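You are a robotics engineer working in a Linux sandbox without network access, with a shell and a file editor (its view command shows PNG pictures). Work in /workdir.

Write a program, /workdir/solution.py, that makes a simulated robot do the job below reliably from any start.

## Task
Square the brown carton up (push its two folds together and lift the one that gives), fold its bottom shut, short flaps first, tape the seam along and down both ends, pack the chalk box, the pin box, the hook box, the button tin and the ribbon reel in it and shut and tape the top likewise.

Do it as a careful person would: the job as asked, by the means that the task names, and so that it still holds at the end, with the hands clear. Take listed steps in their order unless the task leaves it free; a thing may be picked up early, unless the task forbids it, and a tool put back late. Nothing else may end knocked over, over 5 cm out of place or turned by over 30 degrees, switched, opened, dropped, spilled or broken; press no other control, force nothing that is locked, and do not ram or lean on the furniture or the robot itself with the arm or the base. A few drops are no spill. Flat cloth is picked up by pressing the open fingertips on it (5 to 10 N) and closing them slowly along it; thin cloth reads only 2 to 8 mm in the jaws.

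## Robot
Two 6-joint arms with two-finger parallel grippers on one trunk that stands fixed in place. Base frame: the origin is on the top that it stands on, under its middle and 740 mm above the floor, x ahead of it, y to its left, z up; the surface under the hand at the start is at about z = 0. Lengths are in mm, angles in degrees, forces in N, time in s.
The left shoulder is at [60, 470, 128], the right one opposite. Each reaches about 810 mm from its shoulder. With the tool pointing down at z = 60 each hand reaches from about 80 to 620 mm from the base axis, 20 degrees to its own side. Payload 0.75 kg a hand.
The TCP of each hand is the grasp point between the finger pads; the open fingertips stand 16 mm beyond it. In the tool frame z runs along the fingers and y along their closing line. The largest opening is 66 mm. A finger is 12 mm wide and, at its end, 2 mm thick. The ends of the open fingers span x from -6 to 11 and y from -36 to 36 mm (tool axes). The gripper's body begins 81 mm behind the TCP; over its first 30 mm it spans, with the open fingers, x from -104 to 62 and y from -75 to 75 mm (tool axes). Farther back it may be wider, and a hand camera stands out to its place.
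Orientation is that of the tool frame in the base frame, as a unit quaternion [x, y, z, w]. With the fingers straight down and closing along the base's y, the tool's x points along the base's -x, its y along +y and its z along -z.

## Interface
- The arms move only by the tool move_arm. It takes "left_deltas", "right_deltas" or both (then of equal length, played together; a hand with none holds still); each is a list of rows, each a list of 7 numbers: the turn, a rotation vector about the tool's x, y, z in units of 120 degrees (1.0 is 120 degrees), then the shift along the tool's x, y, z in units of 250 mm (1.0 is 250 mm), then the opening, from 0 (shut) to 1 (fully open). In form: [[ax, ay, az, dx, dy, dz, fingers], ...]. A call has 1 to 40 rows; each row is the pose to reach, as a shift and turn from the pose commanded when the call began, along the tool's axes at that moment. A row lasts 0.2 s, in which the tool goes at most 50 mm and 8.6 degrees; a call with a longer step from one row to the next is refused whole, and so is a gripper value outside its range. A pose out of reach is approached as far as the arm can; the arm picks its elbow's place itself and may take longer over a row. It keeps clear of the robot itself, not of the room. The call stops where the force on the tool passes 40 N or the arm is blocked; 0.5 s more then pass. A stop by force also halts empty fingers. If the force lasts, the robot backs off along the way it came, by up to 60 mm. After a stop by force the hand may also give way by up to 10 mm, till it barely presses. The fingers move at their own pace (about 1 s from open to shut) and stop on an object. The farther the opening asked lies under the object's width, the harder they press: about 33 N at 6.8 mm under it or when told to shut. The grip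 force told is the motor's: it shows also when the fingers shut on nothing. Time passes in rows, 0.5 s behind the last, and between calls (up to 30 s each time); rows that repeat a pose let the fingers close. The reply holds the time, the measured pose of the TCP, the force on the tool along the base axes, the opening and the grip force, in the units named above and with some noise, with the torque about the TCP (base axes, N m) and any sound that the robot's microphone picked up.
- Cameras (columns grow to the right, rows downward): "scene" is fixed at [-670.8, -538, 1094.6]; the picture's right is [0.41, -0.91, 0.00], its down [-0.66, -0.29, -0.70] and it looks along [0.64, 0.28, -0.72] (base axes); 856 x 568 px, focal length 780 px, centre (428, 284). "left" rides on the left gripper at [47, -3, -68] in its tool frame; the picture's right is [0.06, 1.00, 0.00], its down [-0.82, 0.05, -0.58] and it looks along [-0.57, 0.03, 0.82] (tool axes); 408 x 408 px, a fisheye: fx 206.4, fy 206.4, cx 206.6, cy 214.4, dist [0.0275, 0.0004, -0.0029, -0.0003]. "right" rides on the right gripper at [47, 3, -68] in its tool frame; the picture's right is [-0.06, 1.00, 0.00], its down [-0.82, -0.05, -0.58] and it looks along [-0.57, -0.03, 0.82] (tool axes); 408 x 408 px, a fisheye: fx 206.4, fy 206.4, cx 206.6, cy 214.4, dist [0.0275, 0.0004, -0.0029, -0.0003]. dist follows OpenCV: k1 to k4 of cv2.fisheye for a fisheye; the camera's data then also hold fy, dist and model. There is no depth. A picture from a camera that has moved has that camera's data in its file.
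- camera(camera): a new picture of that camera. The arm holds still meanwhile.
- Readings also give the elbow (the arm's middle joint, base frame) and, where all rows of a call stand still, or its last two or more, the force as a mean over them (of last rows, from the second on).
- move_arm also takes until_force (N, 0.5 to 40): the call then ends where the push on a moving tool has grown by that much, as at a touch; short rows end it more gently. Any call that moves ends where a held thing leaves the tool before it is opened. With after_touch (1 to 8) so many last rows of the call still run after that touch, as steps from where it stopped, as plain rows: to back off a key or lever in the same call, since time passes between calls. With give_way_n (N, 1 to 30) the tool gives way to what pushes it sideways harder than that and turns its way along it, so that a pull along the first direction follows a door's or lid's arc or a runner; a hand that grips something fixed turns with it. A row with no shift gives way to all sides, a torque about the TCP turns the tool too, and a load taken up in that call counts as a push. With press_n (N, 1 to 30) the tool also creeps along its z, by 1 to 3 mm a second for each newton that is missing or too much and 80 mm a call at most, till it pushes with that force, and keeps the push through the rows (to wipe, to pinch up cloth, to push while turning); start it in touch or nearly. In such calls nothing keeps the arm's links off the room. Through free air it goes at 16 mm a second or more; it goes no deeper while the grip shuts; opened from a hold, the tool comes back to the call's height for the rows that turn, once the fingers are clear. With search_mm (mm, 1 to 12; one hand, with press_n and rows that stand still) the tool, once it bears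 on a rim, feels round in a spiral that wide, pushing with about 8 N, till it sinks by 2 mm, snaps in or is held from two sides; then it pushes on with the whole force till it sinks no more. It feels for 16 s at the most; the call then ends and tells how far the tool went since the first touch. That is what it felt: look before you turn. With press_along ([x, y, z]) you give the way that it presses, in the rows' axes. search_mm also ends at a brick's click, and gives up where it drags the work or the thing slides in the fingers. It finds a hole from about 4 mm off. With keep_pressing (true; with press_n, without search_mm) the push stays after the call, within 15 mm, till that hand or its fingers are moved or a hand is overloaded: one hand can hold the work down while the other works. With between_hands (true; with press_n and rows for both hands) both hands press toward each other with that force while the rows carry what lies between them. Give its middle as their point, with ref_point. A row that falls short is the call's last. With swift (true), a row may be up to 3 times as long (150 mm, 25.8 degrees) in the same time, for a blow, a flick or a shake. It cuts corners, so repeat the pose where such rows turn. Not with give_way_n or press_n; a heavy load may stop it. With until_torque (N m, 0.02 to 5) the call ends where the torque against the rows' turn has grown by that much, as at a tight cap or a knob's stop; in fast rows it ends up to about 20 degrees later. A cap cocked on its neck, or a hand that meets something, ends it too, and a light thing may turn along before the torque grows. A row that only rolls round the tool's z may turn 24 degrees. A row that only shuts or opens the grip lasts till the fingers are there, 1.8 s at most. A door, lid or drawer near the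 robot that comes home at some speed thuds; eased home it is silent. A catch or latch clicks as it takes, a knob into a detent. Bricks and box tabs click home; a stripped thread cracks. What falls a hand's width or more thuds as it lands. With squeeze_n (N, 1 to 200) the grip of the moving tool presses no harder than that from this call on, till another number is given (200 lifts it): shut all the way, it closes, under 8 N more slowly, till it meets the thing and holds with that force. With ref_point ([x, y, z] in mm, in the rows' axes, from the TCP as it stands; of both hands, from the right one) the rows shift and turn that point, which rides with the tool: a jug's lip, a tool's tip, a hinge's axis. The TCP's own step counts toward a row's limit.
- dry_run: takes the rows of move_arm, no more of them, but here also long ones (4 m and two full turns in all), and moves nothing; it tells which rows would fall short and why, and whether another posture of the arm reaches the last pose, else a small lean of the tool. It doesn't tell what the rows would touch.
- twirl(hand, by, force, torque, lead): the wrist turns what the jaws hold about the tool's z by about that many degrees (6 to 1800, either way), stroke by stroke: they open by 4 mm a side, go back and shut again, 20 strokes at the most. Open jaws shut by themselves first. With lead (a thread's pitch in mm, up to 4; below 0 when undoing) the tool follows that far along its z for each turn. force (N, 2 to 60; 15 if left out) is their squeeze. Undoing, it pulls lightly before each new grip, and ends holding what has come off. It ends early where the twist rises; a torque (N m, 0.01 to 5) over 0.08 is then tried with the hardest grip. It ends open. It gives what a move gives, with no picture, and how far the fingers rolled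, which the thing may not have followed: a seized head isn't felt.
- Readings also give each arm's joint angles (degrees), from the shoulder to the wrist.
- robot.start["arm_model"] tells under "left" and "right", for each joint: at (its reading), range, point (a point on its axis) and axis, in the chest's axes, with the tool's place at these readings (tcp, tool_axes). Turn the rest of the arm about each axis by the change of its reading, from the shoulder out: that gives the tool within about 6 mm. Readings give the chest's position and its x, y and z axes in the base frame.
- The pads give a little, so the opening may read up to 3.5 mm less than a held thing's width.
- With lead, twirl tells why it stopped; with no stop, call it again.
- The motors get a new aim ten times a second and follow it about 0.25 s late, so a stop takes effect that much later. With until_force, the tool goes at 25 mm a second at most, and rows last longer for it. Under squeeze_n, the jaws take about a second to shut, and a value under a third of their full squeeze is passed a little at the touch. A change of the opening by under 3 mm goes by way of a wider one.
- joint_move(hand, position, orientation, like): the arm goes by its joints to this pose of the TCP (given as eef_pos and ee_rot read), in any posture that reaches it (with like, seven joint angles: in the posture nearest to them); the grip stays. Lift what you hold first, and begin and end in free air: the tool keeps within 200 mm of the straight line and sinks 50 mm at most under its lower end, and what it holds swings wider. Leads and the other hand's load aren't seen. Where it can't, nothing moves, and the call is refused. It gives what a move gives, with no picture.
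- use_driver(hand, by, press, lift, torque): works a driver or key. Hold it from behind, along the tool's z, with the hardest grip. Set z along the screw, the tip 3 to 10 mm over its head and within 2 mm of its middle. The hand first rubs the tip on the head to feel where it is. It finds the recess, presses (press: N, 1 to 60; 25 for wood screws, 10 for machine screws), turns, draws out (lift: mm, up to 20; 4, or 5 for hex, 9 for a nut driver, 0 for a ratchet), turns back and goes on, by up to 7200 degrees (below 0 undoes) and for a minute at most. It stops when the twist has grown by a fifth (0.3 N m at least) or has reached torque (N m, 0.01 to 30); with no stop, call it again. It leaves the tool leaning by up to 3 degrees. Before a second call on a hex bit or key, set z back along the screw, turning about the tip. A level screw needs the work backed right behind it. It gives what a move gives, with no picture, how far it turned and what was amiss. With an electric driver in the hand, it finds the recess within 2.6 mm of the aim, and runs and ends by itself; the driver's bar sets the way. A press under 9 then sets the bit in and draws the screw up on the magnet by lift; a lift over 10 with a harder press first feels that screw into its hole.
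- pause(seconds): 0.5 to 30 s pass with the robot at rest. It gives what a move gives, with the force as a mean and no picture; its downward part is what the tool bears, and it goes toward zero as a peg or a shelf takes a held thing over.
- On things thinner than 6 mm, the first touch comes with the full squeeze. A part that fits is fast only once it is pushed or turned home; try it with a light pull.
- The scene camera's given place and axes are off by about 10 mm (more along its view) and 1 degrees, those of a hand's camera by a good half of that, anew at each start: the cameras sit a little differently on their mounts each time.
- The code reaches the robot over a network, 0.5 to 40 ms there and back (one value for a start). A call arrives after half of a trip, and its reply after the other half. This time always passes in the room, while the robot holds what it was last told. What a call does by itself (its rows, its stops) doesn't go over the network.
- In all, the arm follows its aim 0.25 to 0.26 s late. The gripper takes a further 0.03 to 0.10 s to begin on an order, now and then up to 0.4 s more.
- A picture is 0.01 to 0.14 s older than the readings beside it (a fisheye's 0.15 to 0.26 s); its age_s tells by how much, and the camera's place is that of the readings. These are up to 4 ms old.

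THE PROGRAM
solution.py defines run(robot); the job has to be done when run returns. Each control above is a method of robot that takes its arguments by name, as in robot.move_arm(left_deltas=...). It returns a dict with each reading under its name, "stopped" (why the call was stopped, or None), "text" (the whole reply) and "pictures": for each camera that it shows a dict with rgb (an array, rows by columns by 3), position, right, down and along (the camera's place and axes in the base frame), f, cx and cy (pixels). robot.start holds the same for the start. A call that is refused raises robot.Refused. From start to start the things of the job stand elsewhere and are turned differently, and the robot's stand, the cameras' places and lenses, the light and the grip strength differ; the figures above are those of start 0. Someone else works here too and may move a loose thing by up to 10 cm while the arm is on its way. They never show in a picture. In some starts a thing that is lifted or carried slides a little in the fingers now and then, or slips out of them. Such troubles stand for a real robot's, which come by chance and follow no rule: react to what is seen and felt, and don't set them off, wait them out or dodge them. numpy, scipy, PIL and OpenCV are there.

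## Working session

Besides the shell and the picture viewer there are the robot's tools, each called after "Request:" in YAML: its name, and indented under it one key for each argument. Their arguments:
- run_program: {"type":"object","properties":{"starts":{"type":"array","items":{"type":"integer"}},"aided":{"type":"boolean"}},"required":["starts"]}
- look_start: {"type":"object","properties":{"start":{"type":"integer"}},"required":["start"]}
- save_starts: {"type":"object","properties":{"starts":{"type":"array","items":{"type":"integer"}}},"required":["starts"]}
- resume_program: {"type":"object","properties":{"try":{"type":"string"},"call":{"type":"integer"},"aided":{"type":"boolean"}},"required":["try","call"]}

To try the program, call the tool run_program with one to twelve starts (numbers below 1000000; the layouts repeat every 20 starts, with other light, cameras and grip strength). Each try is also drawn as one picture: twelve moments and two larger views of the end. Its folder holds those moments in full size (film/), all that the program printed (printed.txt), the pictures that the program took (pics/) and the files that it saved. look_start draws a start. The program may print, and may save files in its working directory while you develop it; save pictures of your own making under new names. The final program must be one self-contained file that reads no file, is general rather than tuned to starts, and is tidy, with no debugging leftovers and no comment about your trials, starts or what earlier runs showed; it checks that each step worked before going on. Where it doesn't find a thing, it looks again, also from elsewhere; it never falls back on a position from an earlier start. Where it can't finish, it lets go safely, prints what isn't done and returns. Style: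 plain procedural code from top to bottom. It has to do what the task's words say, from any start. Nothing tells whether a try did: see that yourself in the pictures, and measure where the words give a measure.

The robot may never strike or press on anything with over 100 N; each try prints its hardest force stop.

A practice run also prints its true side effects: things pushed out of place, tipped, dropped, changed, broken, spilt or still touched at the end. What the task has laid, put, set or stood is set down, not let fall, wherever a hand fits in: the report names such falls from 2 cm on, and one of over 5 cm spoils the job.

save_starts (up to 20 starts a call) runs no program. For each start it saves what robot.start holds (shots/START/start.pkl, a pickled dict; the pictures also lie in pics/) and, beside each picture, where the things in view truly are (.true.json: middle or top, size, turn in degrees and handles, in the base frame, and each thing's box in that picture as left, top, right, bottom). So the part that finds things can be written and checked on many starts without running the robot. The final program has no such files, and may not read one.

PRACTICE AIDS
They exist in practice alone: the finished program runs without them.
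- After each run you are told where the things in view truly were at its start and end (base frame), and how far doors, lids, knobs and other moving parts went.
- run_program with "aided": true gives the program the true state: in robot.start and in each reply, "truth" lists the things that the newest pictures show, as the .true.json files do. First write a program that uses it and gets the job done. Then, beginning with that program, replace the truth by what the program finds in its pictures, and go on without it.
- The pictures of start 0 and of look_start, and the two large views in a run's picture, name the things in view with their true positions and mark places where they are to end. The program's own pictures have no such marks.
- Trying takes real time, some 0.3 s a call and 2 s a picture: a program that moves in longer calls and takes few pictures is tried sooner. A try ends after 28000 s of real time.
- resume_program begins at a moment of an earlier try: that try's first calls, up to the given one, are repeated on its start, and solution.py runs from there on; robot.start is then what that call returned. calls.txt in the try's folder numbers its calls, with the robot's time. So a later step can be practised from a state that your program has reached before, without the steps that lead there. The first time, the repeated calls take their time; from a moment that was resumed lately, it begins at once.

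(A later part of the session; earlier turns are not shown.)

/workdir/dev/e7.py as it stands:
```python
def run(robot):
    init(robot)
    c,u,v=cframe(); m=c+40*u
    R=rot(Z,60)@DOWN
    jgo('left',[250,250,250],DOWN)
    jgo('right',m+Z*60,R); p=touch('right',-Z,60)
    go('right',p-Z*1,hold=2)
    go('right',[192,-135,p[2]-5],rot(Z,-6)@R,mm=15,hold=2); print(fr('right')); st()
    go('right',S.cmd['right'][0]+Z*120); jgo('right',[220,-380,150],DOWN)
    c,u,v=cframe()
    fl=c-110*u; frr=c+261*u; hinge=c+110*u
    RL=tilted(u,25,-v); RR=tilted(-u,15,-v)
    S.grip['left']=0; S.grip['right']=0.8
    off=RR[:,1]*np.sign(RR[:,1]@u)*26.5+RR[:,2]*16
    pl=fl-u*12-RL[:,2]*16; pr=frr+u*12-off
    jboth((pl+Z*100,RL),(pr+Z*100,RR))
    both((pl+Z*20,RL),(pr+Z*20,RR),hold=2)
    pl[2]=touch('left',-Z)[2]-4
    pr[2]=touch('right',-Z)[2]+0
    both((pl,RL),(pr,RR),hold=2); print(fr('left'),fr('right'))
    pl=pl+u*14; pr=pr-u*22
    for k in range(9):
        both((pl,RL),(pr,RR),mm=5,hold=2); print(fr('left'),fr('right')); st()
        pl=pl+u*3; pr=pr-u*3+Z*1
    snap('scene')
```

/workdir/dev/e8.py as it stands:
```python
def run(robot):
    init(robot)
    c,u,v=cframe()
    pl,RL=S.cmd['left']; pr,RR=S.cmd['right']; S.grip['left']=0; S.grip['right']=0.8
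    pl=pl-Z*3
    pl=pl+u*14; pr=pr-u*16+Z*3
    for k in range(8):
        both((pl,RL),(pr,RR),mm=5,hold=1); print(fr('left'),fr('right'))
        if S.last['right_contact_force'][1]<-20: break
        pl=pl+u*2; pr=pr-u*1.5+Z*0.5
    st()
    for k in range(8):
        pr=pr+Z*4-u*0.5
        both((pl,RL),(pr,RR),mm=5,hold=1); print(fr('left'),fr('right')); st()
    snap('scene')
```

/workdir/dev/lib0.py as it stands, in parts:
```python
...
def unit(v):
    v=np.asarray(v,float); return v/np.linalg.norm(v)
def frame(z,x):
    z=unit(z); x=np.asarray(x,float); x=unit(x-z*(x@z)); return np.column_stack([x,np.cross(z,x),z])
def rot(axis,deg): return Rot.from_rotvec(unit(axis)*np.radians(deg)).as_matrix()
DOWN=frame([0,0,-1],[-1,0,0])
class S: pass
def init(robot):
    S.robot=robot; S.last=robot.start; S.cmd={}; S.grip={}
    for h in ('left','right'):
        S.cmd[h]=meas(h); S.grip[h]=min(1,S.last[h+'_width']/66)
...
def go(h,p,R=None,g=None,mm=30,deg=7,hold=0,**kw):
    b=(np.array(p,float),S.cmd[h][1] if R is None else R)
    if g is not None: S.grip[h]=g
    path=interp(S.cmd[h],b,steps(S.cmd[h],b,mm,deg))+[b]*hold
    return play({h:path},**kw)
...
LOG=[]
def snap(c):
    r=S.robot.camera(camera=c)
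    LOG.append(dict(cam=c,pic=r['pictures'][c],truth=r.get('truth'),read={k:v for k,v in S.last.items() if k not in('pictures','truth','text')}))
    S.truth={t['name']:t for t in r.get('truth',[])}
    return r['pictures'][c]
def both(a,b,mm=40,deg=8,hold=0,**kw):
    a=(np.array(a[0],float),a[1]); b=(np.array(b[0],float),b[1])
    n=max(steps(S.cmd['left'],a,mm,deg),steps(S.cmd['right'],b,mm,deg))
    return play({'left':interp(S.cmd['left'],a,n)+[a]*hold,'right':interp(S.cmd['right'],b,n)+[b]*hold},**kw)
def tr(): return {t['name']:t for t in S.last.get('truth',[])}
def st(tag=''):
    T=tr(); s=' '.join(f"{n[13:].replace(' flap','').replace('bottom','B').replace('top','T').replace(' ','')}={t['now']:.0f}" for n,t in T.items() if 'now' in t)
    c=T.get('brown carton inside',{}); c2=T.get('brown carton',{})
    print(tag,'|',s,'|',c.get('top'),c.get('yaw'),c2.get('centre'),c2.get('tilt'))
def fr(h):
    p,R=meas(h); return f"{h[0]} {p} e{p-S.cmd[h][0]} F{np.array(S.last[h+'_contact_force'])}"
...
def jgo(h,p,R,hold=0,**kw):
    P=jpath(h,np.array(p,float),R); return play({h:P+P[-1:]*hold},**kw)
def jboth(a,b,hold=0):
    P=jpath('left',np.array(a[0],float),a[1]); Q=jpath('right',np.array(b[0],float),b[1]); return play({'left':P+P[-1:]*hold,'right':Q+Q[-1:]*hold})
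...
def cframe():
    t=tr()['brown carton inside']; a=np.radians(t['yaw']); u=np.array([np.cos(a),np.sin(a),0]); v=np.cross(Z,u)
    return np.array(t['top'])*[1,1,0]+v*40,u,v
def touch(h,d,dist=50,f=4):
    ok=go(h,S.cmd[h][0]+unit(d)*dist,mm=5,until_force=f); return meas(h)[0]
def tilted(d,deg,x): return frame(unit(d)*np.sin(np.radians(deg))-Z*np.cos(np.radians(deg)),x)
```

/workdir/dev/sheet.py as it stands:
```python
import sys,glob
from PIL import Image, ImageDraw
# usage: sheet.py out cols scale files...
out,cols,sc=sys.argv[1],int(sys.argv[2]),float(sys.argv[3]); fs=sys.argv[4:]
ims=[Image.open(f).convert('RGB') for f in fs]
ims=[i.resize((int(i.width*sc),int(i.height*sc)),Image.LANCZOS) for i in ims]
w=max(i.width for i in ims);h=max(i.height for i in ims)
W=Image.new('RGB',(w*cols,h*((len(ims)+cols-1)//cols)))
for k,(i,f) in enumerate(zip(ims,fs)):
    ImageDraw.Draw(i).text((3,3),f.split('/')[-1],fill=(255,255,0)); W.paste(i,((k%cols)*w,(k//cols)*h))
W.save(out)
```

View /workdir/runs/016_start9/film.png

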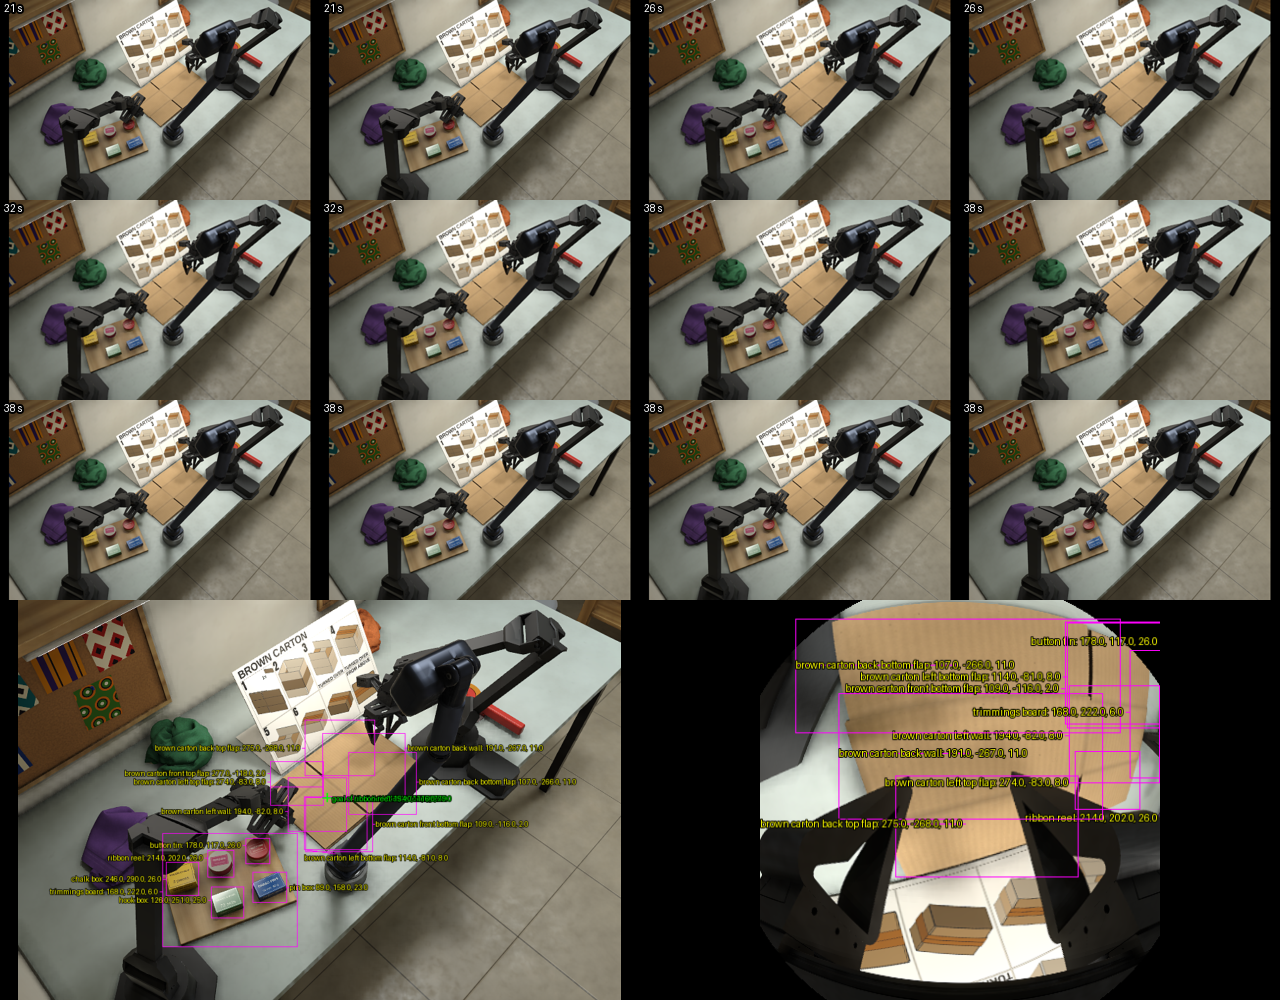

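```bash
cd /workdir && python3 - <<'E'
s=open('dev/e7.py').read()
i=s.index("    pl=pl+u*14")
s=s[:i]+'''    pl=pl+u*14; pr=pr-u*19+Z*3
    for k in range(8):
        both((pl,RL),(pr,RR),mm=5,hold=1)
        if S.last['right_contact_force'][1]<-22: break
        pl=pl+u*2; pr=pr-u*1.5+Z*0.5
    print(fr('left'),fr('right'))
    for k in range(8):
        pr=pr+Z*4-u*0.5
        both((pl,RL),(pr,RR),mm=5,hold=1); print(fr('left'),fr('right'),tr()['brown carton left wall']['now'],tr()['brown carton back wall']['centre'])
    snap('scene')
'''
open('dev/e8.py','w').write(s)
E
cat dev/lib0.py dev/e8.py > solution.py
```

```text
(no output)
```

Request:
run_program:
  starts: [9]
  aided: true

```text
start 9: the program ran to its end; ended at 39 s after 28 calls; force stops 0; side effects: carton is still touched; carton right is still touched; carton left is still touched; picture: runs/017_start9/film.png
truly, at the start (base frame, mm): brown carton middle [139.0, -283.0, 2.0], turned -84.0 degrees; chalk box middle [246.0, 290.0, 26.0], turned -115.0 degrees; brown carton inside top [99.0, -287.0, 79.0], turned -84.0 degrees; pin box middle [89.0, 158.0, 23.0], turned -108.0 degrees; hook box middle [126.0, 251.0, 25.0], turned -112.0 degrees; button tin middle [178.0, 117.0, 26.0], turned -111.0 degrees; ribbon reel middle [214.0, 202.0, 26.0], turned -121.0 degrees; carton leaflet middle [420.0, -295.0, 133.0], turned -90.0 degrees; green t-shirt middle [583.0, 54.0, 29.0]; brown carton left top flap middle [215.0, -241.0, 8.0], turned to 0.0 degrees (shut 90.0, open 0.0); brown carton front top flap middle [222.0, -275.0, 2.0], turned to 0.0 degrees (shut 90.0, open 0.0); trimmings board middle [168.0, 222.0, 6.0], turned -111.0 degrees; brown carton back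 top flap middle [237.0, -424.0, 11.0], turned to 0.0 degrees (shut 90.0, open 0.0); purple shorts middle [415.0, 334.0, 22.0]; brown carton left wall middle [135.0, -249.0, 8.0], turned to 2.0 degrees (shut 90.0, open 0.0); brown carton back wall middle [154.0, -433.0, 11.0], turned to 178.0 degrees (shut 90.0, open 0.0)
truly, at the end (base frame, mm): brown carton middle [200.0, -103.0, 10.0], turned -93.0 degrees; chalk box middle [246.0, 290.0, 26.0], turned -115.0 degrees; brown carton inside top [161.0, -95.0, 87.0], turned -93.0 degrees; pin box middle [89.0, 158.0, 23.0], turned -108.0 degrees; hook box middle [126.0, 251.0, 25.0], turned -112.0 degrees; button tin middle [178.0, 117.0, 26.0], turned -111.0 degrees; ribbon reel middle [214.0, 202.0, 26.0], turned -121.0 degrees; brown carton left wall middle [202.0, -67.0, 14.0], turned to 2.0 degrees (shut 90.0, open 0.0); brown carton back wall middle [192.0, -251.0, 29.0], turned to 178.0 degrees (shut 90.0, open 0.0); brown carton left top flap middle [282.0, -72.0, 14.0], turned to 0.0 degrees (shut 90.0, open 0.0); brown carton left bottom flap middle [122.0, -62.0, 14.0], turned to 0.0 degrees (shut 90.0, open 0.0); brown carton back bottom flap middle [108.0, -246.0, 30.0], turned to 0.0 degrees (shut 90.0, open 0.0); brown carton back top flap middle [275.0, -256.0, 29.0], turned to 0.0 degrees (shut 90.0, open 0.0); brown carton front top flap middle [284.0, -107.0, 10.0], turned to 0.1 degrees (shut 90.0, open 0.0); brown carton front bottom flap middle [116.0, -98.0, 10.0], turned to 0.2 degrees (shut 90.0, open 0.0); trimmings board middle [168.0, 222.0, 6.0], turned -111.0 degrees
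truly, parts that move: brown carton left top flap turns from 90 (shut) to 0 (open) degrees: 0 at the start, 0 to 0 on the way, 0 at the end; brown carton front top flap turns from 90 (shut) to 0 (open) degrees: 0 at the start, 0 to 0.1 on the way, 0.1 at the end; brown carton back top flap turns from 90 (shut) to 0 (open) degrees: 0 at the start, 0 to 0 on the way, 0 at the end; brown carton left wall turns from 90 (shut) to 0 (open) degrees: 2 at the start, 2 to 2 on the way, 2 at the end; brown carton back wall turns from 90 (shut) to 0 (open) degrees: 178 at the start, 178 to 178 on the way, 178 at the end; brown carton left bottom flap turns from 90 (shut) to 0 (open) degrees: 0 at the start, 0 to 0 on the way, 0 at the end; brown carton front bottom flap turns from 90 (shut) to 0 (open) degrees: 0 at the start, 0 to 0.2 on the way, 0.2 at the end; brown carton back bottom flap turns from 90 (shut) to 0 (open) degrees: 0 at the start, 0 to 0 on the way, 0 at the end
r [ 195.5 -138.6   27.8] e[ 3.5 -3.6  4.3] F[-2.3 -7.6 14.8]
 | leftwall=2 frontB=0 frontT=0 leftB=0 leftT=0 backwall=178 backB=0 backT=0 | [154.0, -101.0, 79.0] -91.0 [194.0, -102.0, 2.0] 0
  note: right hand out of reach, approached as far as the arm can: row 3 (row 3: the arm would meet the robot's body; short by 7.0 mm and 0.0 degrees)
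l [196.4  24.4  17. ] e[ 0.2 -2.6  4. ] F[ 0.1 -1.2  5.7] r [ 191.9 -351.9   21.2] e[ 2.3  1.3 -0.3] F[2.  2.4 0.2]
l [204.8  13.2  17.3] e[ 9.  12.2  4.3] F[-4.3 29.5 20.4] r [ 187.1 -339.8   20.8] e[ -3.  -14.6  -6.7] F[ -4.9 -26.9  10.9]
l [206.1  12.6  17.3] e[10.3 11.6  4.3] F[-1.9 24.5 17.3] r [ 185.3 -340.3   21.4] e[ -4.8 -15.6 -10.1] F[ -0.9 -20.3  -2.6] 2.0 [191.0, -252.0, 11.0]
l [206.4  12.5  17.3] e[10.6 11.5  4.3] F[-1.5 23.7 17.1] r [ 185.  -340.2   23.9] e[ -5.1 -16.  -11.6] F[ -1.  -21.1  -3.1] 2.0 [190.0, -252.0, 13.0]
l [206.6  12.4  17.3] e[10.8 11.4  4.3] F[-1.7 23.3 17.3] r [ 185.2 -340.4   28.3] e[ -4.9 -16.7 -11.2] F[ -1.5 -21.5  -3.5] 2.0 [191.0, -252.0, 16.0]
l [206.6  12.2  17.3] e[10.8 11.2  4.3] F[-1.9 23.6 17.1] r [ 185.1 -340.2   32.2] e[ -5.  -17.  -11.3] F[ -1.  -21.   -3.2] 2.0 [191.0, -252.0, 19.0]
l [206.8  12.1  17.3] e[11.  11.1  4.3] F[-2.2 24.1 17. ] r [ 185.4 -340.2   35.9] e[ -4.7 -17.5 -11.6] F[ -0.2 -22.4  -3.1] 2.0 [191.0, -252.0, 22.0]
l [207.1  12.1  17.3] e[11.3 11.1  4.3] F[-2.3 24.3 17. ] r [ 185.9 -340.1   39.3] e[ -4.2 -17.9 -12.2] F[ -0.7 -22.1  -2.7] 2.0 [191.0, -252.0, 24.0]
l [207.6  12.1  17.1] e[11.8 11.1  4.1] F[-2.5 23.3 17.1] r [ 186.  -339.9   42.5] e[ -4.2 -18.2 -13. ] F[ -1.5 -22.   -2.2] 2.0 [191.0, -251.0, 26.0]
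l [207.8  12.1  17.1] e[12.  11.1  4.1] F[-1.6 24.1 16.8] r [ 186.6 -339.5   46.5] e[ -3.6 -18.3 -13. ] F[ -0.7 -22.6  -1.4] 2.0 [192.0, -251.0, 29.0]
```

```bash
cd /workdir
cat > dev/e9.py <<'E'
def save(c,n,k=2):
    im=snap(c)['rgb']; cv2.imwrite(n+'.png',cv2.resize(im[:,:,::-1],None,fx=k,fy=k,interpolation=cv2.INTER_CUBIC))
def run(robot):
    init(robot)
    c,u,v=cframe(); m=c+40*u
    R=rot(Z,60)@DOWN
    jgo('left',[250,250,250],DOWN)
    jgo('right',m+Z*60,R); p=touch('right',-Z,60)
    go('right',p-Z*1,hold=2)
    go('right',[175,-175,p[2]-5],rot(Z,-6)@R,mm=15,hold=2); print(fr('right')); st()
    go('right',S.cmd['right'][0]+Z*120)
    c,u,v=cframe()
    jgo('right',c+u*40+v*90+Z*25,DOWN,hold=2); save('right','slot')
    jgo('right',c+u*200+v*50+Z*100,DOWN,hold=2)
    jgo('right',[220,-420,150],DOWN)
    d=unit(u-0.0*v); RL=tilted(d,45,-Z)
    jgo('left',c-u*110+v*45-d*5+Z*100,RL); go('left',c-u*110+v*45+d*5+Z*32,hold=2); save('left','fold1')
    d=unit(u-1.0*v); RL=tilted(d,45,-Z)
    go('left',c-u*110+v*100+Z*32,RL,hold=2); save('left','fold2')
    go('left',c-u*40+v*120+Z*32,RL,hold=2); save('left','edge')
    pickle.dump(LOG,open('log.pkl','wb'))
E
cat dev/lib0.py dev/e9.py > solution.py
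```

```text
(no output)
```

Request:
run_program:
  starts: [9]
  aided: true

```text
start 9: the program ran to its end; ended at 28 s after 17 calls; force stops 0; side effects: pk leaflet is still touched; picture: runs/018_start9/film.png
truly, at the start (base frame, mm): brown carton middle [139.0, -283.0, 2.0], turned -84.0 degrees; chalk box middle [246.0, 290.0, 26.0], turned -115.0 degrees; brown carton inside top [99.0, -287.0, 79.0], turned -84.0 degrees; pin box middle [89.0, 158.0, 23.0], turned -108.0 degrees; hook box middle [126.0, 251.0, 25.0], turned -112.0 degrees; button tin middle [178.0, 117.0, 26.0], turned -111.0 degrees; ribbon reel middle [214.0, 202.0, 26.0], turned -121.0 degrees; carton leaflet middle [420.0, -295.0, 133.0], turned -90.0 degrees; green t-shirt middle [583.0, 54.0, 29.0]; brown carton left top flap middle [215.0, -241.0, 8.0], turned to 0.0 degrees (shut 90.0, open 0.0); brown carton front top flap middle [222.0, -275.0, 2.0], turned to 0.0 degrees (shut 90.0, open 0.0); trimmings board middle [168.0, 222.0, 6.0], turned -111.0 degrees; brown carton back top flap middle [237.0, -424.0, 11.0], turned to 0.0 degrees (shut 90.0, open 0.0); purple shorts middle [415.0, 334.0, 22.0]; brown carton left wall middle [135.0, -249.0, 8.0], turned to 2.0 degrees (shut 90.0, open 0.0); brown carton back wall middle [154.0, -433.0, 11.0], turned to 178.0 degrees (shut 90.0, open 0.0)
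truly, at the end (base frame, mm): brown carton middle [175.0, -150.0, 2.0], turned -90.0 degrees; chalk box middle [246.0, 290.0, 26.0], turned -115.0 degrees; brown carton inside top [135.0, -150.0, 79.0], turned -90.0 degrees; pin box middle [89.0, 158.0, 23.0], turned -108.0 degrees; hook box middle [126.0, 251.0, 25.0], turned -112.0 degrees; button tin middle [178.0, 117.0, 26.0], turned -111.0 degrees; ribbon reel middle [214.0, 202.0, 26.0], turned -121.0 degrees; brown carton left top flap middle [254.0, -115.0, 8.0], turned to 0.0 degrees (shut 90.0, open 0.0); brown carton front top flap middle [258.0, -150.0, 2.0], turned to 0.2 degrees (shut 90.0, open 0.0); brown carton left wall middle [175.0, -115.0, 8.0], turned to 2.0 degrees (shut 90.0, open 0.0); brown carton back wall middle [174.0, -300.0, 11.0], turned to 178.0 degrees (shut 90.0, open 0.0); brown carton back top flap middle [258.0, -300.0, 11.0], turned to 0.4 degrees (shut 90.0, open 0.0); brown carton left bottom flap middle [95.0, -114.0, 8.0], turned to 0.0 degrees (shut 90.0, open 0.0); brown carton front bottom flap middle [91.0, -150.0, 2.0], turned to 0.2 degrees (shut 90.0, open 0.0); brown carton back bottom flap middle [91.0, -299.0, 11.0], turned to 0.0 degrees (shut 90.0, open 0.0); carton leaflet middle [427.0, -329.0, 133.0], turned -90.0 degrees
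truly, parts that move: brown carton left top flap turns from 90 (shut) to 0 (open) degrees: 0 at the start, 0 to 0 on the way, 0 at the end; brown carton front top flap turns from 90 (shut) to 0 (open) degrees: 0 at the start, 0 to 0.2 on the way, 0.2 at the end; brown carton back top flap turns from 90 (shut) to 0 (open) degrees: 0 at the start, 0 to 0.4 on the way, 0.4 at the end; brown carton left wall turns from 90 (shut) to 0 (open) degrees: 2 at the start, 2 to 2 on the way, 2 at the end; brown carton back wall turns from 90 (shut) to 0 (open) degrees: 178 at the start, 178 to 178 on the way, 178 at the end; brown carton left bottom flap turns from 90 (shut) to 0 (open) degrees: 0 at the start, 0 to 0 on the way, 0 at the end; brown carton front bottom flap turns from 90 (shut) to 0 (open) degrees: 0 at the start, 0 to 0.2 on the way, 0.2 at the end; brown carton back bottom flap turns from 90 (shut) to 0 (open) degrees: 0 at the start, 0 to 0 on the way, 0 at the end
r [ 177.4 -179.7   27.8] e[ 2.4 -4.7  4.2] F[ -2.1 -10.1  20.9]
 | leftwall=2 frontB=0 frontT=0 leftB=0 leftT=0 backwall=178 backB=0 backT=0 | [134.0, -144.0, 79.0] -89.0 [173.0, -144.0, 2.0] 0
```

```bash
cd /workdir && python3 dev/sheet.py dev/a.png 2 0.9 runs/018_start9/{slot,fold1,fold2,edge}.png
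```

```text
(no output)
```

View /workdir/dev/a.png

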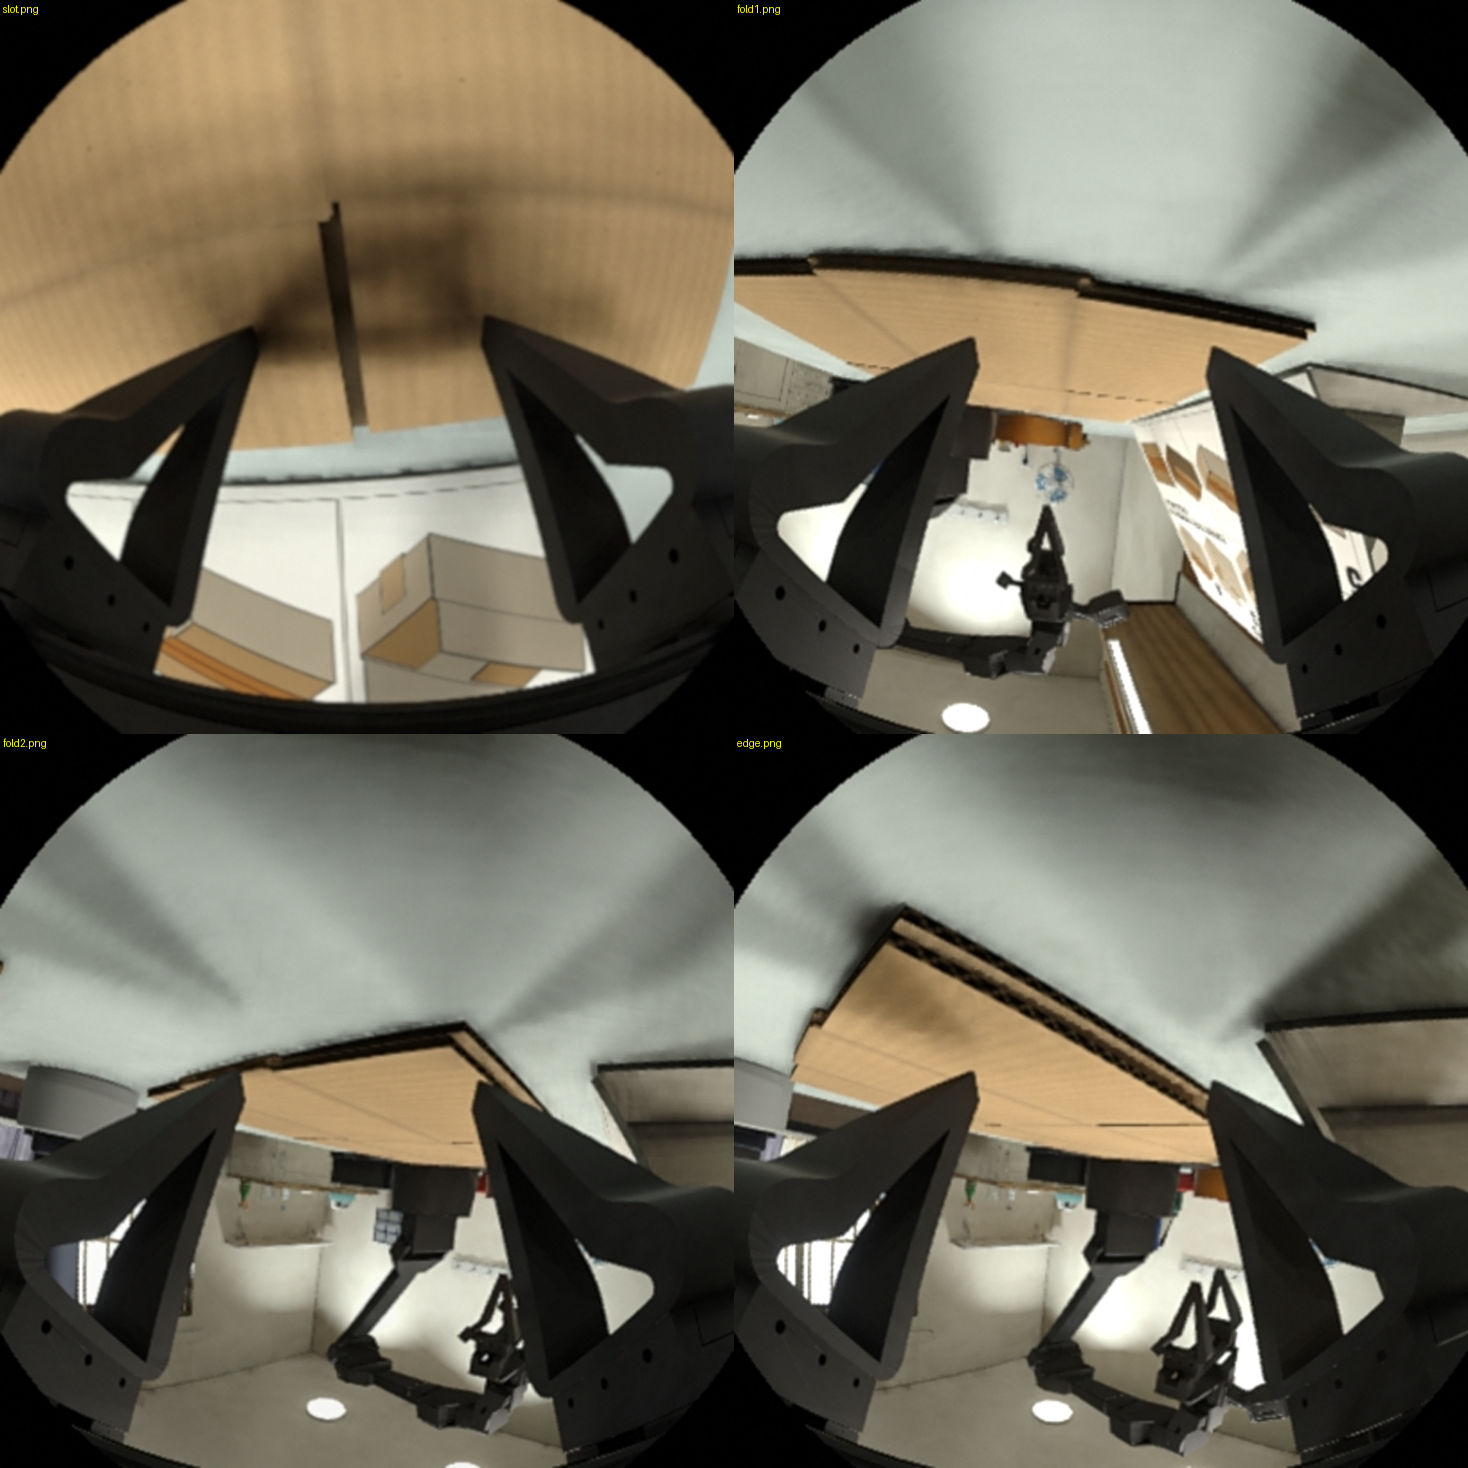

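```bash
cd /workdir && cut -c1-200 runs/013_start11/printed.txt | head -40; sed -n 1,40p dev/e6.py
```

```text
[70.3 46.8 64.5 17.2 38.5 59.7] [-32.9  -9.  146.1  17.7  53.7 -44.8]
l [ 243.8 -147.5   42.3] e[ 1.8 -1.2  8.9] F[-0.4  0.3  0.9] r [ 246.6 -528.5   48.6] e[4.6 0.8 5.6] F[ 0.4 -0.3  2.2]
l [ 244.3 -148.4    9.2] e[0. 0. 0.] F[ 1.3 -3.8  2.6]
r [ 248.6 -530.    24.6] e[0. 0. 0.] F[ 0.1 -0.3  7.1]
l [ 243.1 -146.1    9.5] e[1.1 0.2 4.3] F[0.1 1.5 3. ] r [ 246.  -530.7   24.4] e[ 4.  -1.4 -0.2] F[ 4.6 -1.6  1.7]
l [ 244.  -156.5    9.4] e[2.  3.8 4.2] F[-0.8  8.3  1.6] r [ 243.1 -509.4   24.2] e[ 1.1 -6.1 -0.4] F[ 1.9 -6.1  4.4]
 | rightwall=2 leftwall=2 backwall=178 rightT=0 rightB=0 leftT=0 leftB=0 backT=0 backB=0 | [202.0, -276.0, 79.0] -90.0 [242.0, -276.0, 2.0] 0
5 l [ 247.1 -155.4    9.5] e[5.1 4.9 4.3] F[-1.3  9.9  3.8] r [ 239.7 -507.6   32.8] e[-2.3 -4.8 -3.7] F[-0.3 -6.3 -1.2]
 | rightwall=2 leftwall=2 backwall=178 rightT=0 rightB=0 leftT=0 leftB=0 backT=0 backB=0 | [201.0, -272.0, 81.0] -91.0 [241.0, -275.0, 4.0] 1
10 l [ 247.3 -155.4    9.5] e[5.3 4.9 4.3] F[-0.5  9.8  2.6] r [ 239.6 -507.3   44.7] e[-2.4 -6.  -3.5] F[ 0.  -6.8 -2.1]
 | rightwall=2 leftwall=2 backwall=178 rightT=0 rightB=0 leftT=0 leftB=0 backT=0 backB=0 | [201.0, -270.0, 84.0] -91.0 [240.0, -275.0, 8.0] 3
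20 l [ 248.  -155.2    9.6] e[6.  5.1 4.4] F[-1.9  9.4  4.3] r [ 238.2 -504.2   64.1] e[-3.8 -9.1 -7. ] F[  1.6  -9.6 -12. ]
 | rightwall=5 leftwall=5 backwall=175 rightT=0 rightB=-3 leftT=0 backT=0 leftB=-6 backB=4 | [190.0, -268.0, 86.0] -91.0 [240.0, -273.0, 16.0] 9
30 l [ 242.8 -157.     9.7] e[0.8 3.3 4.5] F[-1.2  3.8  0.1] r [ 238.8 -485.7   88. ] e[-3.2 -0.6 -4.6] F[-0.2  0.4 -2.2]
 | leftwall=2 rightwall=2 backwall=178 leftT=0 rightB=-0 leftB=-0 rightT=0 backB=1 backT=0 | [199.0, -277.0, 81.0] -89.0 [239.0, -276.0, 4.0] 1
50 l [ 242.8 -157.2    9.7] e[0.8 3.1 4.5] F[-1.4  3.8  1.2] r [ 238.8 -456.8  122.5] e[-3.2 -2.  -6.3] F[ 0.9  0.7 -0.8]
 | leftwall=2 leftT=0 backwall=178 rightwall=2 leftB=-0 rightB=-0 backB=1 frontT=0 rightT=0 | [199.0, -277.0, 81.0] -89.0 [239.0, -276.0, 4.0] 1
70 l [ 242.8 -157.3    9.7] e[0.8 3.  4.5] F[-1.2  3.7  1.9] r [ 239.4 -416.3  146. ] e[-2.6 -2.4 -6.4] F[-0.1  0.  -1.5]
 | leftwall=2 leftT=0 leftB=-0 backwall=178 frontT=0 rightwall=2 frontB=0 backB=1 backT=0 | [199.0, -278.0, 81.0] -89.0 [239.0, -276.0, 4.0] 1
90 l [ 242.8 -157.5    9.7] e[0.8 2.8 4.5] F[-2.1  3.6  1.9] r [ 238.1 -369.5  155.6] e[-3.9 -2.2 -5. ] F[-2.  -0.7 -0.7]
 | leftwall=2 leftT=0 leftB=-0 frontT=0 frontB=0 backwall=178 backB=1 rightwall=2 backT=0 | [199.0, -278.0, 81.0] -89.0 [239.0, -276.0, 4.0] 1
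 | leftwall=2 leftT=0 leftB=-0 frontT=0 frontB=0 backwall=178 rightwall=2 backB=1 backT=0 rightB=-0 | [199.0, -277.0, 79.0] -89.0 [239.0, -276.0, 2.0] 0
 | leftwall=2 leftT=0 leftB=-0 frontT=0 frontB=0 backwall=178 rightwall=2 backB=1 backT=0 rightB=-0 | [199.0, -277.0, 79.0] -89.0 [239.0, -276.0, 2.0] 0
 | leftwall=2 leftT=0 leftB=-0 frontT=0 frontB=0 backwall=178 rightwall=2 backB=1 backT=0 rightB=-0 | [199.0, -277.0, 79.0] -89.0 [239.0, -276.0, 2.0] 0
def tilted(d,deg,x): return frame(unit(d)*np.sin(np.radians(deg))-Z*np.cos(np.radians(deg)),x)
def run(robot):
    init(robot)
    c,u,v=cframe()
    fl=c-110*u; frr=c+261*u; hinge=c+110*u
    RL=tilted(u,33,-v); RR=tilted(-u,17,-v)
    S.grip['left']=0; S.grip['right']=0.8
    off=RR[:,1]*np.sign(RR[:,1]@u)*26.5+RR[:,2]*16
    pl=fl-u*12-RL[:,2]*16; pr=frr+u*12-off
    print(ik('left',pl,RL),ik('right',pr,RR))
    jboth((pl+Z*100,RL),(pr+Z*100,RR))
    both((pl+Z*20,RL),(pr+Z*20,RR),hold=2); print(fr('left'),fr('right'))
    pl[2]=touch('left',-Z)[2]-4; print(fr('left'))
    pr[2]=touch('right',-Z)[2]+0; print(fr('right'))
    both((pl,RL),(pr,RR),hold=2); print(fr('left'),fr('right'))
    snap('left'); snap('right')
    pl=pl+u*14; pr=pr-u*26
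    both((pl,RL),(pr,RR),mm=5,hold=2); print(fr('left'),fr('right')); st()
    r=150-14
    p0=pr+u*14-150*u
    for th0,th1 in ((0,5),(5,10),(10,20),(20,30),(30,50),(50,70),(70,90)):
        path=[(p0+u*r*np.cos(np.radians(th))+Z*(r*np.sin(np.radians(th))),RR) for th in np.linspace(th0,th1,5)[1:]]
        play({'right':path}); print(th1,fr('left'),fr('right')); st()
    snap('scene')
    both((S.cmd['left'][0]-u*30+Z*5,RL),(S.cmd['right'][0]+u*60+Z*60,RR),mm=10); st()
    for k in range(2): S.last=robot.pause(seconds=3); st()
    snap('scene')
```

```bash
cd /workdir && cat > dev/e9.py <<'E'
def save(c,n,k=2):
    im=snap(c)['rgb']; cv2.imwrite(n+'.png',cv2.resize(im[:,:,::-1],None,fx=k,fy=k,interpolation=cv2.INTER_CUBIC))
def run(robot):
    init(robot)
    S.grip['right']=0
    RL=tilted([0,-1,0],55,Z)
    RL=frame([0,-np.sin(np.radians(125)),np.cos(np.radians(125))*-1],-Z)
    RL=frame([0,-np.sin(np.radians(55)),-np.cos(np.radians(55))],-Z)
    cam=np.array([220,-60,140.])
    pl=cam-RL@[47,-3,-68]
    jgo('left',pl+[0,60,0],RL)
    for k,a in enumerate((0,90)):
        R=rot(Z,a)@DOWN
        jgo('right',[220,-175,150],R,hold=2)
        go('left',pl,hold=2); save('left',f'f{k}',3)
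        go('left',pl+[0,60,0])
        print(fr('left'),fr('right'),LOG[-1]['pic']['position'],LOG[-1]['pic']['along'])
    pickle.dump(LOG,open('log.pkl','wb'))
E
cat dev/lib0.py dev/e9.py > solution.py
```

```text
(no output)
```

Request:
run_program:
  starts: [9]
  aided: true

```text
start 9: the program ran to its end; ended at 16 s after 9 calls; force stops 1, the hardest at 48 N; side effects: none; picture: runs/019_start9/film.png
truly, at the start (base frame, mm): brown carton middle [139.0, -283.0, 2.0], turned -84.0 degrees; chalk box middle [246.0, 290.0, 26.0], turned -115.0 degrees; brown carton inside top [99.0, -287.0, 79.0], turned -84.0 degrees; pin box middle [89.0, 158.0, 23.0], turned -108.0 degrees; hook box middle [126.0, 251.0, 25.0], turned -112.0 degrees; button tin middle [178.0, 117.0, 26.0], turned -111.0 degrees; ribbon reel middle [214.0, 202.0, 26.0], turned -121.0 degrees; carton leaflet middle [420.0, -295.0, 133.0], turned -90.0 degrees; green t-shirt middle [583.0, 54.0, 29.0]; brown carton left top flap middle [215.0, -241.0, 8.0], turned to 0.0 degrees (shut 90.0, open 0.0); brown carton front top flap middle [222.0, -275.0, 2.0], turned to 0.0 degrees (shut 90.0, open 0.0); trimmings board middle [168.0, 222.0, 6.0], turned -111.0 degrees; brown carton back top flap middle [237.0, -424.0, 11.0], turned to 0.0 degrees (shut 90.0, open 0.0); purple shorts middle [415.0, 334.0, 22.0]; brown carton left wall middle [135.0, -249.0, 8.0], turned to 2.0 degrees (shut 90.0, open 0.0); brown carton back wall middle [154.0, -433.0, 11.0], turned to 178.0 degrees (shut 90.0, open 0.0)
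truly, at the end (base frame, mm): brown carton middle [139.0, -283.0, 2.0], turned -84.0 degrees; chalk box middle [246.0, 290.0, 26.0], turned -115.0 degrees; brown carton inside top [99.0, -287.0, 79.0], turned -84.0 degrees; pin box middle [89.0, 158.0, 23.0], turned -108.0 degrees; hook box middle [126.0, 251.0, 25.0], turned -112.0 degrees; button tin middle [178.0, 117.0, 26.0], turned -111.0 degrees; ribbon reel middle [214.0, 202.0, 26.0], turned -121.0 degrees; brown carton left top flap middle [215.0, -241.0, 8.0], turned to 0.0 degrees (shut 90.0, open 0.0); brown carton front top flap middle [222.0, -275.0, 2.0], turned to 0.0 degrees (shut 90.0, open 0.0); brown carton left wall middle [135.0, -249.0, 8.0], turned to 2.0 degrees (shut 90.0, open 0.0); carton leaflet middle [420.0, -295.0, 133.0], turned -90.0 degrees; brown carton left bottom flap middle [56.0, -256.0, 8.0], turned to 0.0 degrees (shut 90.0, open 0.0); brown carton front bottom flap middle [55.0, -292.0, 2.0], turned to 0.0 degrees (shut 90.0, open 0.0); brown carton back top flap middle [237.0, -424.0, 11.0], turned to 0.0 degrees (shut 90.0, open 0.0); brown carton back wall middle [154.0, -433.0, 11.0], turned to 178.0 degrees (shut 90.0, open 0.0); trimmings board middle [168.0, 222.0, 6.0], turned -111.0 degrees
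truly, parts that move: brown carton left top flap turns from 90 (shut) to 0 (open) degrees: 0 at the start, 0 to 0 on the way, 0 at the end; brown carton front top flap turns from 90 (shut) to 0 (open) degrees: 0 at the start, 0 to 0 on the way, 0 at the end; brown carton back top flap turns from 90 (shut) to 0 (open) degrees: 0 at the start, 0 to 0 on the way, 0 at the end; brown carton left wall turns from 90 (shut) to 0 (open) degrees: 2 at the start, 2 to 2 on the way, 2 at the end; brown carton back wall turns from 90 (shut) to 0 (open) degrees: 178 at the start, 178 to 178 on the way, 178 at the end; brown carton left bottom flap turns from 90 (shut) to 0 (open) degrees: 0 at the start, 0 to 0 on the way, 0 at the end; brown carton front bottom flap turns from 90 (shut) to 0 (open) degrees: 0 at the start, 0 to 0 on the way, 0 at the end; brown carton back bottom flap turns from 90 (shut) to 0 (open) degrees: 0 at the start, 0 to 0 on the way, 0 at the end
l [223.1 -84.8 131.1] e[ 0.1 -2.1 -8.4] F[ 1.9 -2.9 -0.5] r [ 221.5 -176.1  148.6] e[ 1.5 -1.1 -1.4] F[1.2 2.2 0.8] [219.7 -57.  141.5] [ 0. -1. -0.]
STOPPED stopped in row 3 (left hand): the force on the tool passed its limit at 48 N (the readings are from after the 
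l [223.6 -82.  140.9] e[0.6 0.7 1.4] F[ 1.8 -2.7 -0.8] r [ 252.  -200.5  155.8] e[ 32.  -25.5   5.8] F[0.1 0.2 0. ] [250.4 -24.9 129.9] [ 0.1 -1.  -0. ]
```

```bash
cd /workdir && python3 - <<'E'
import cv2,numpy as np
a=cv2.imread('runs/019_start9/f0.png'); b=cv2.imread('runs/019_start9/f1.png')
cv2.imwrite('dev/a.png',np.hstack([a[300:1000,300:950],b[300:1000,300:950]])[::-1,::-1])
E
```

```text
(no output)
```

View /workdir/dev/a.png

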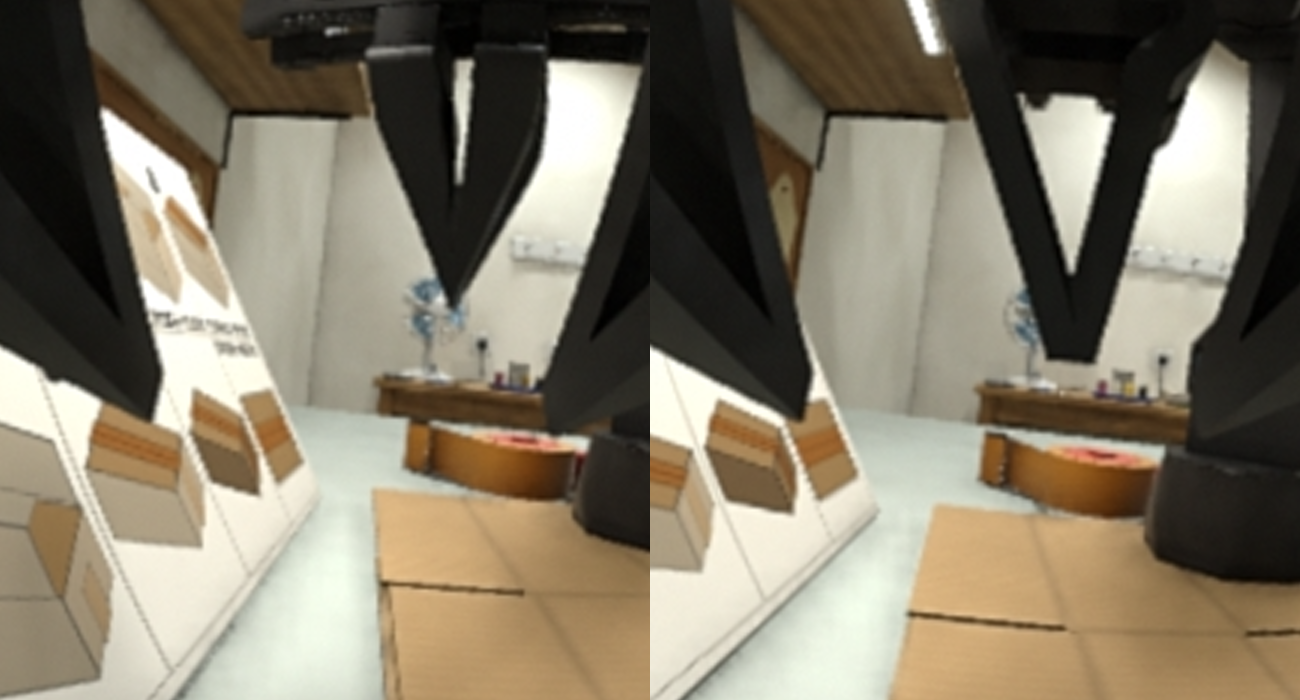

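```bash
cd /workdir
cat > dev/e8.py <<'E'
def run(robot):
    init(robot)
    c,u,v=cframe(); m=c+40*u
    R=rot(Z,60)@DOWN
    jgo('left',[250,250,250],DOWN)
    jgo('right',m+Z*60,R); p=touch('right',-Z,60)
    go('right',p-Z*1,hold=2)
    go('right',[185,-150,p[2]-5],rot(Z,-6)@R,mm=15,hold=2)
    go('right',S.cmd['right'][0]+Z*120); jgo('right',[220,-380,150],DOWN)
    c,u,v=cframe()
    fl=c-110*u; frr=c+261*u; hinge=c+110*u
    RL=tilted(u,42,-v); RR=tilted(-u,15,-v)
    S.grip['left']=0; S.grip['right']=0
    pl=fl-u*12-RL[:,2]*16; pr=frr+u*14-RR[:,2]*16
    jboth((pl+Z*100,RL),(pr+Z*100,RR))
    both((pl+Z*20,RL),(pr+Z*20,RR),hold=2)
    pl[2]=touch('left',-Z)[2]-4
    pr[2]=touch('right',-Z)[2]+2
    both((pl,RL),(pr,RR),hold=2); print(fr('left'),fr('right'))
    pl=pl+u*12; pr=pr-u*12
    for k in range(12):
        both((pl,RL),(pr,RR),mm=5,hold=1)
        if S.last['right_contact_force'][1]<-22: break
        pl=pl+u*2; pr=pr-u*2+Z*0.5
    print(fr('left'),fr('right'))
    for k in range(8):
        pr=pr+Z*4-u*0.5
        both((pl,RL),(pr,RR),mm=5,hold=1); print(fr('left'),fr('right'),tr()['brown carton left wall']['now'],tr()['brown carton back wall']['centre'])
    snap('scene')
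E
cat dev/lib0.py dev/e8.py > solution.py
```

```text
(no output)
```

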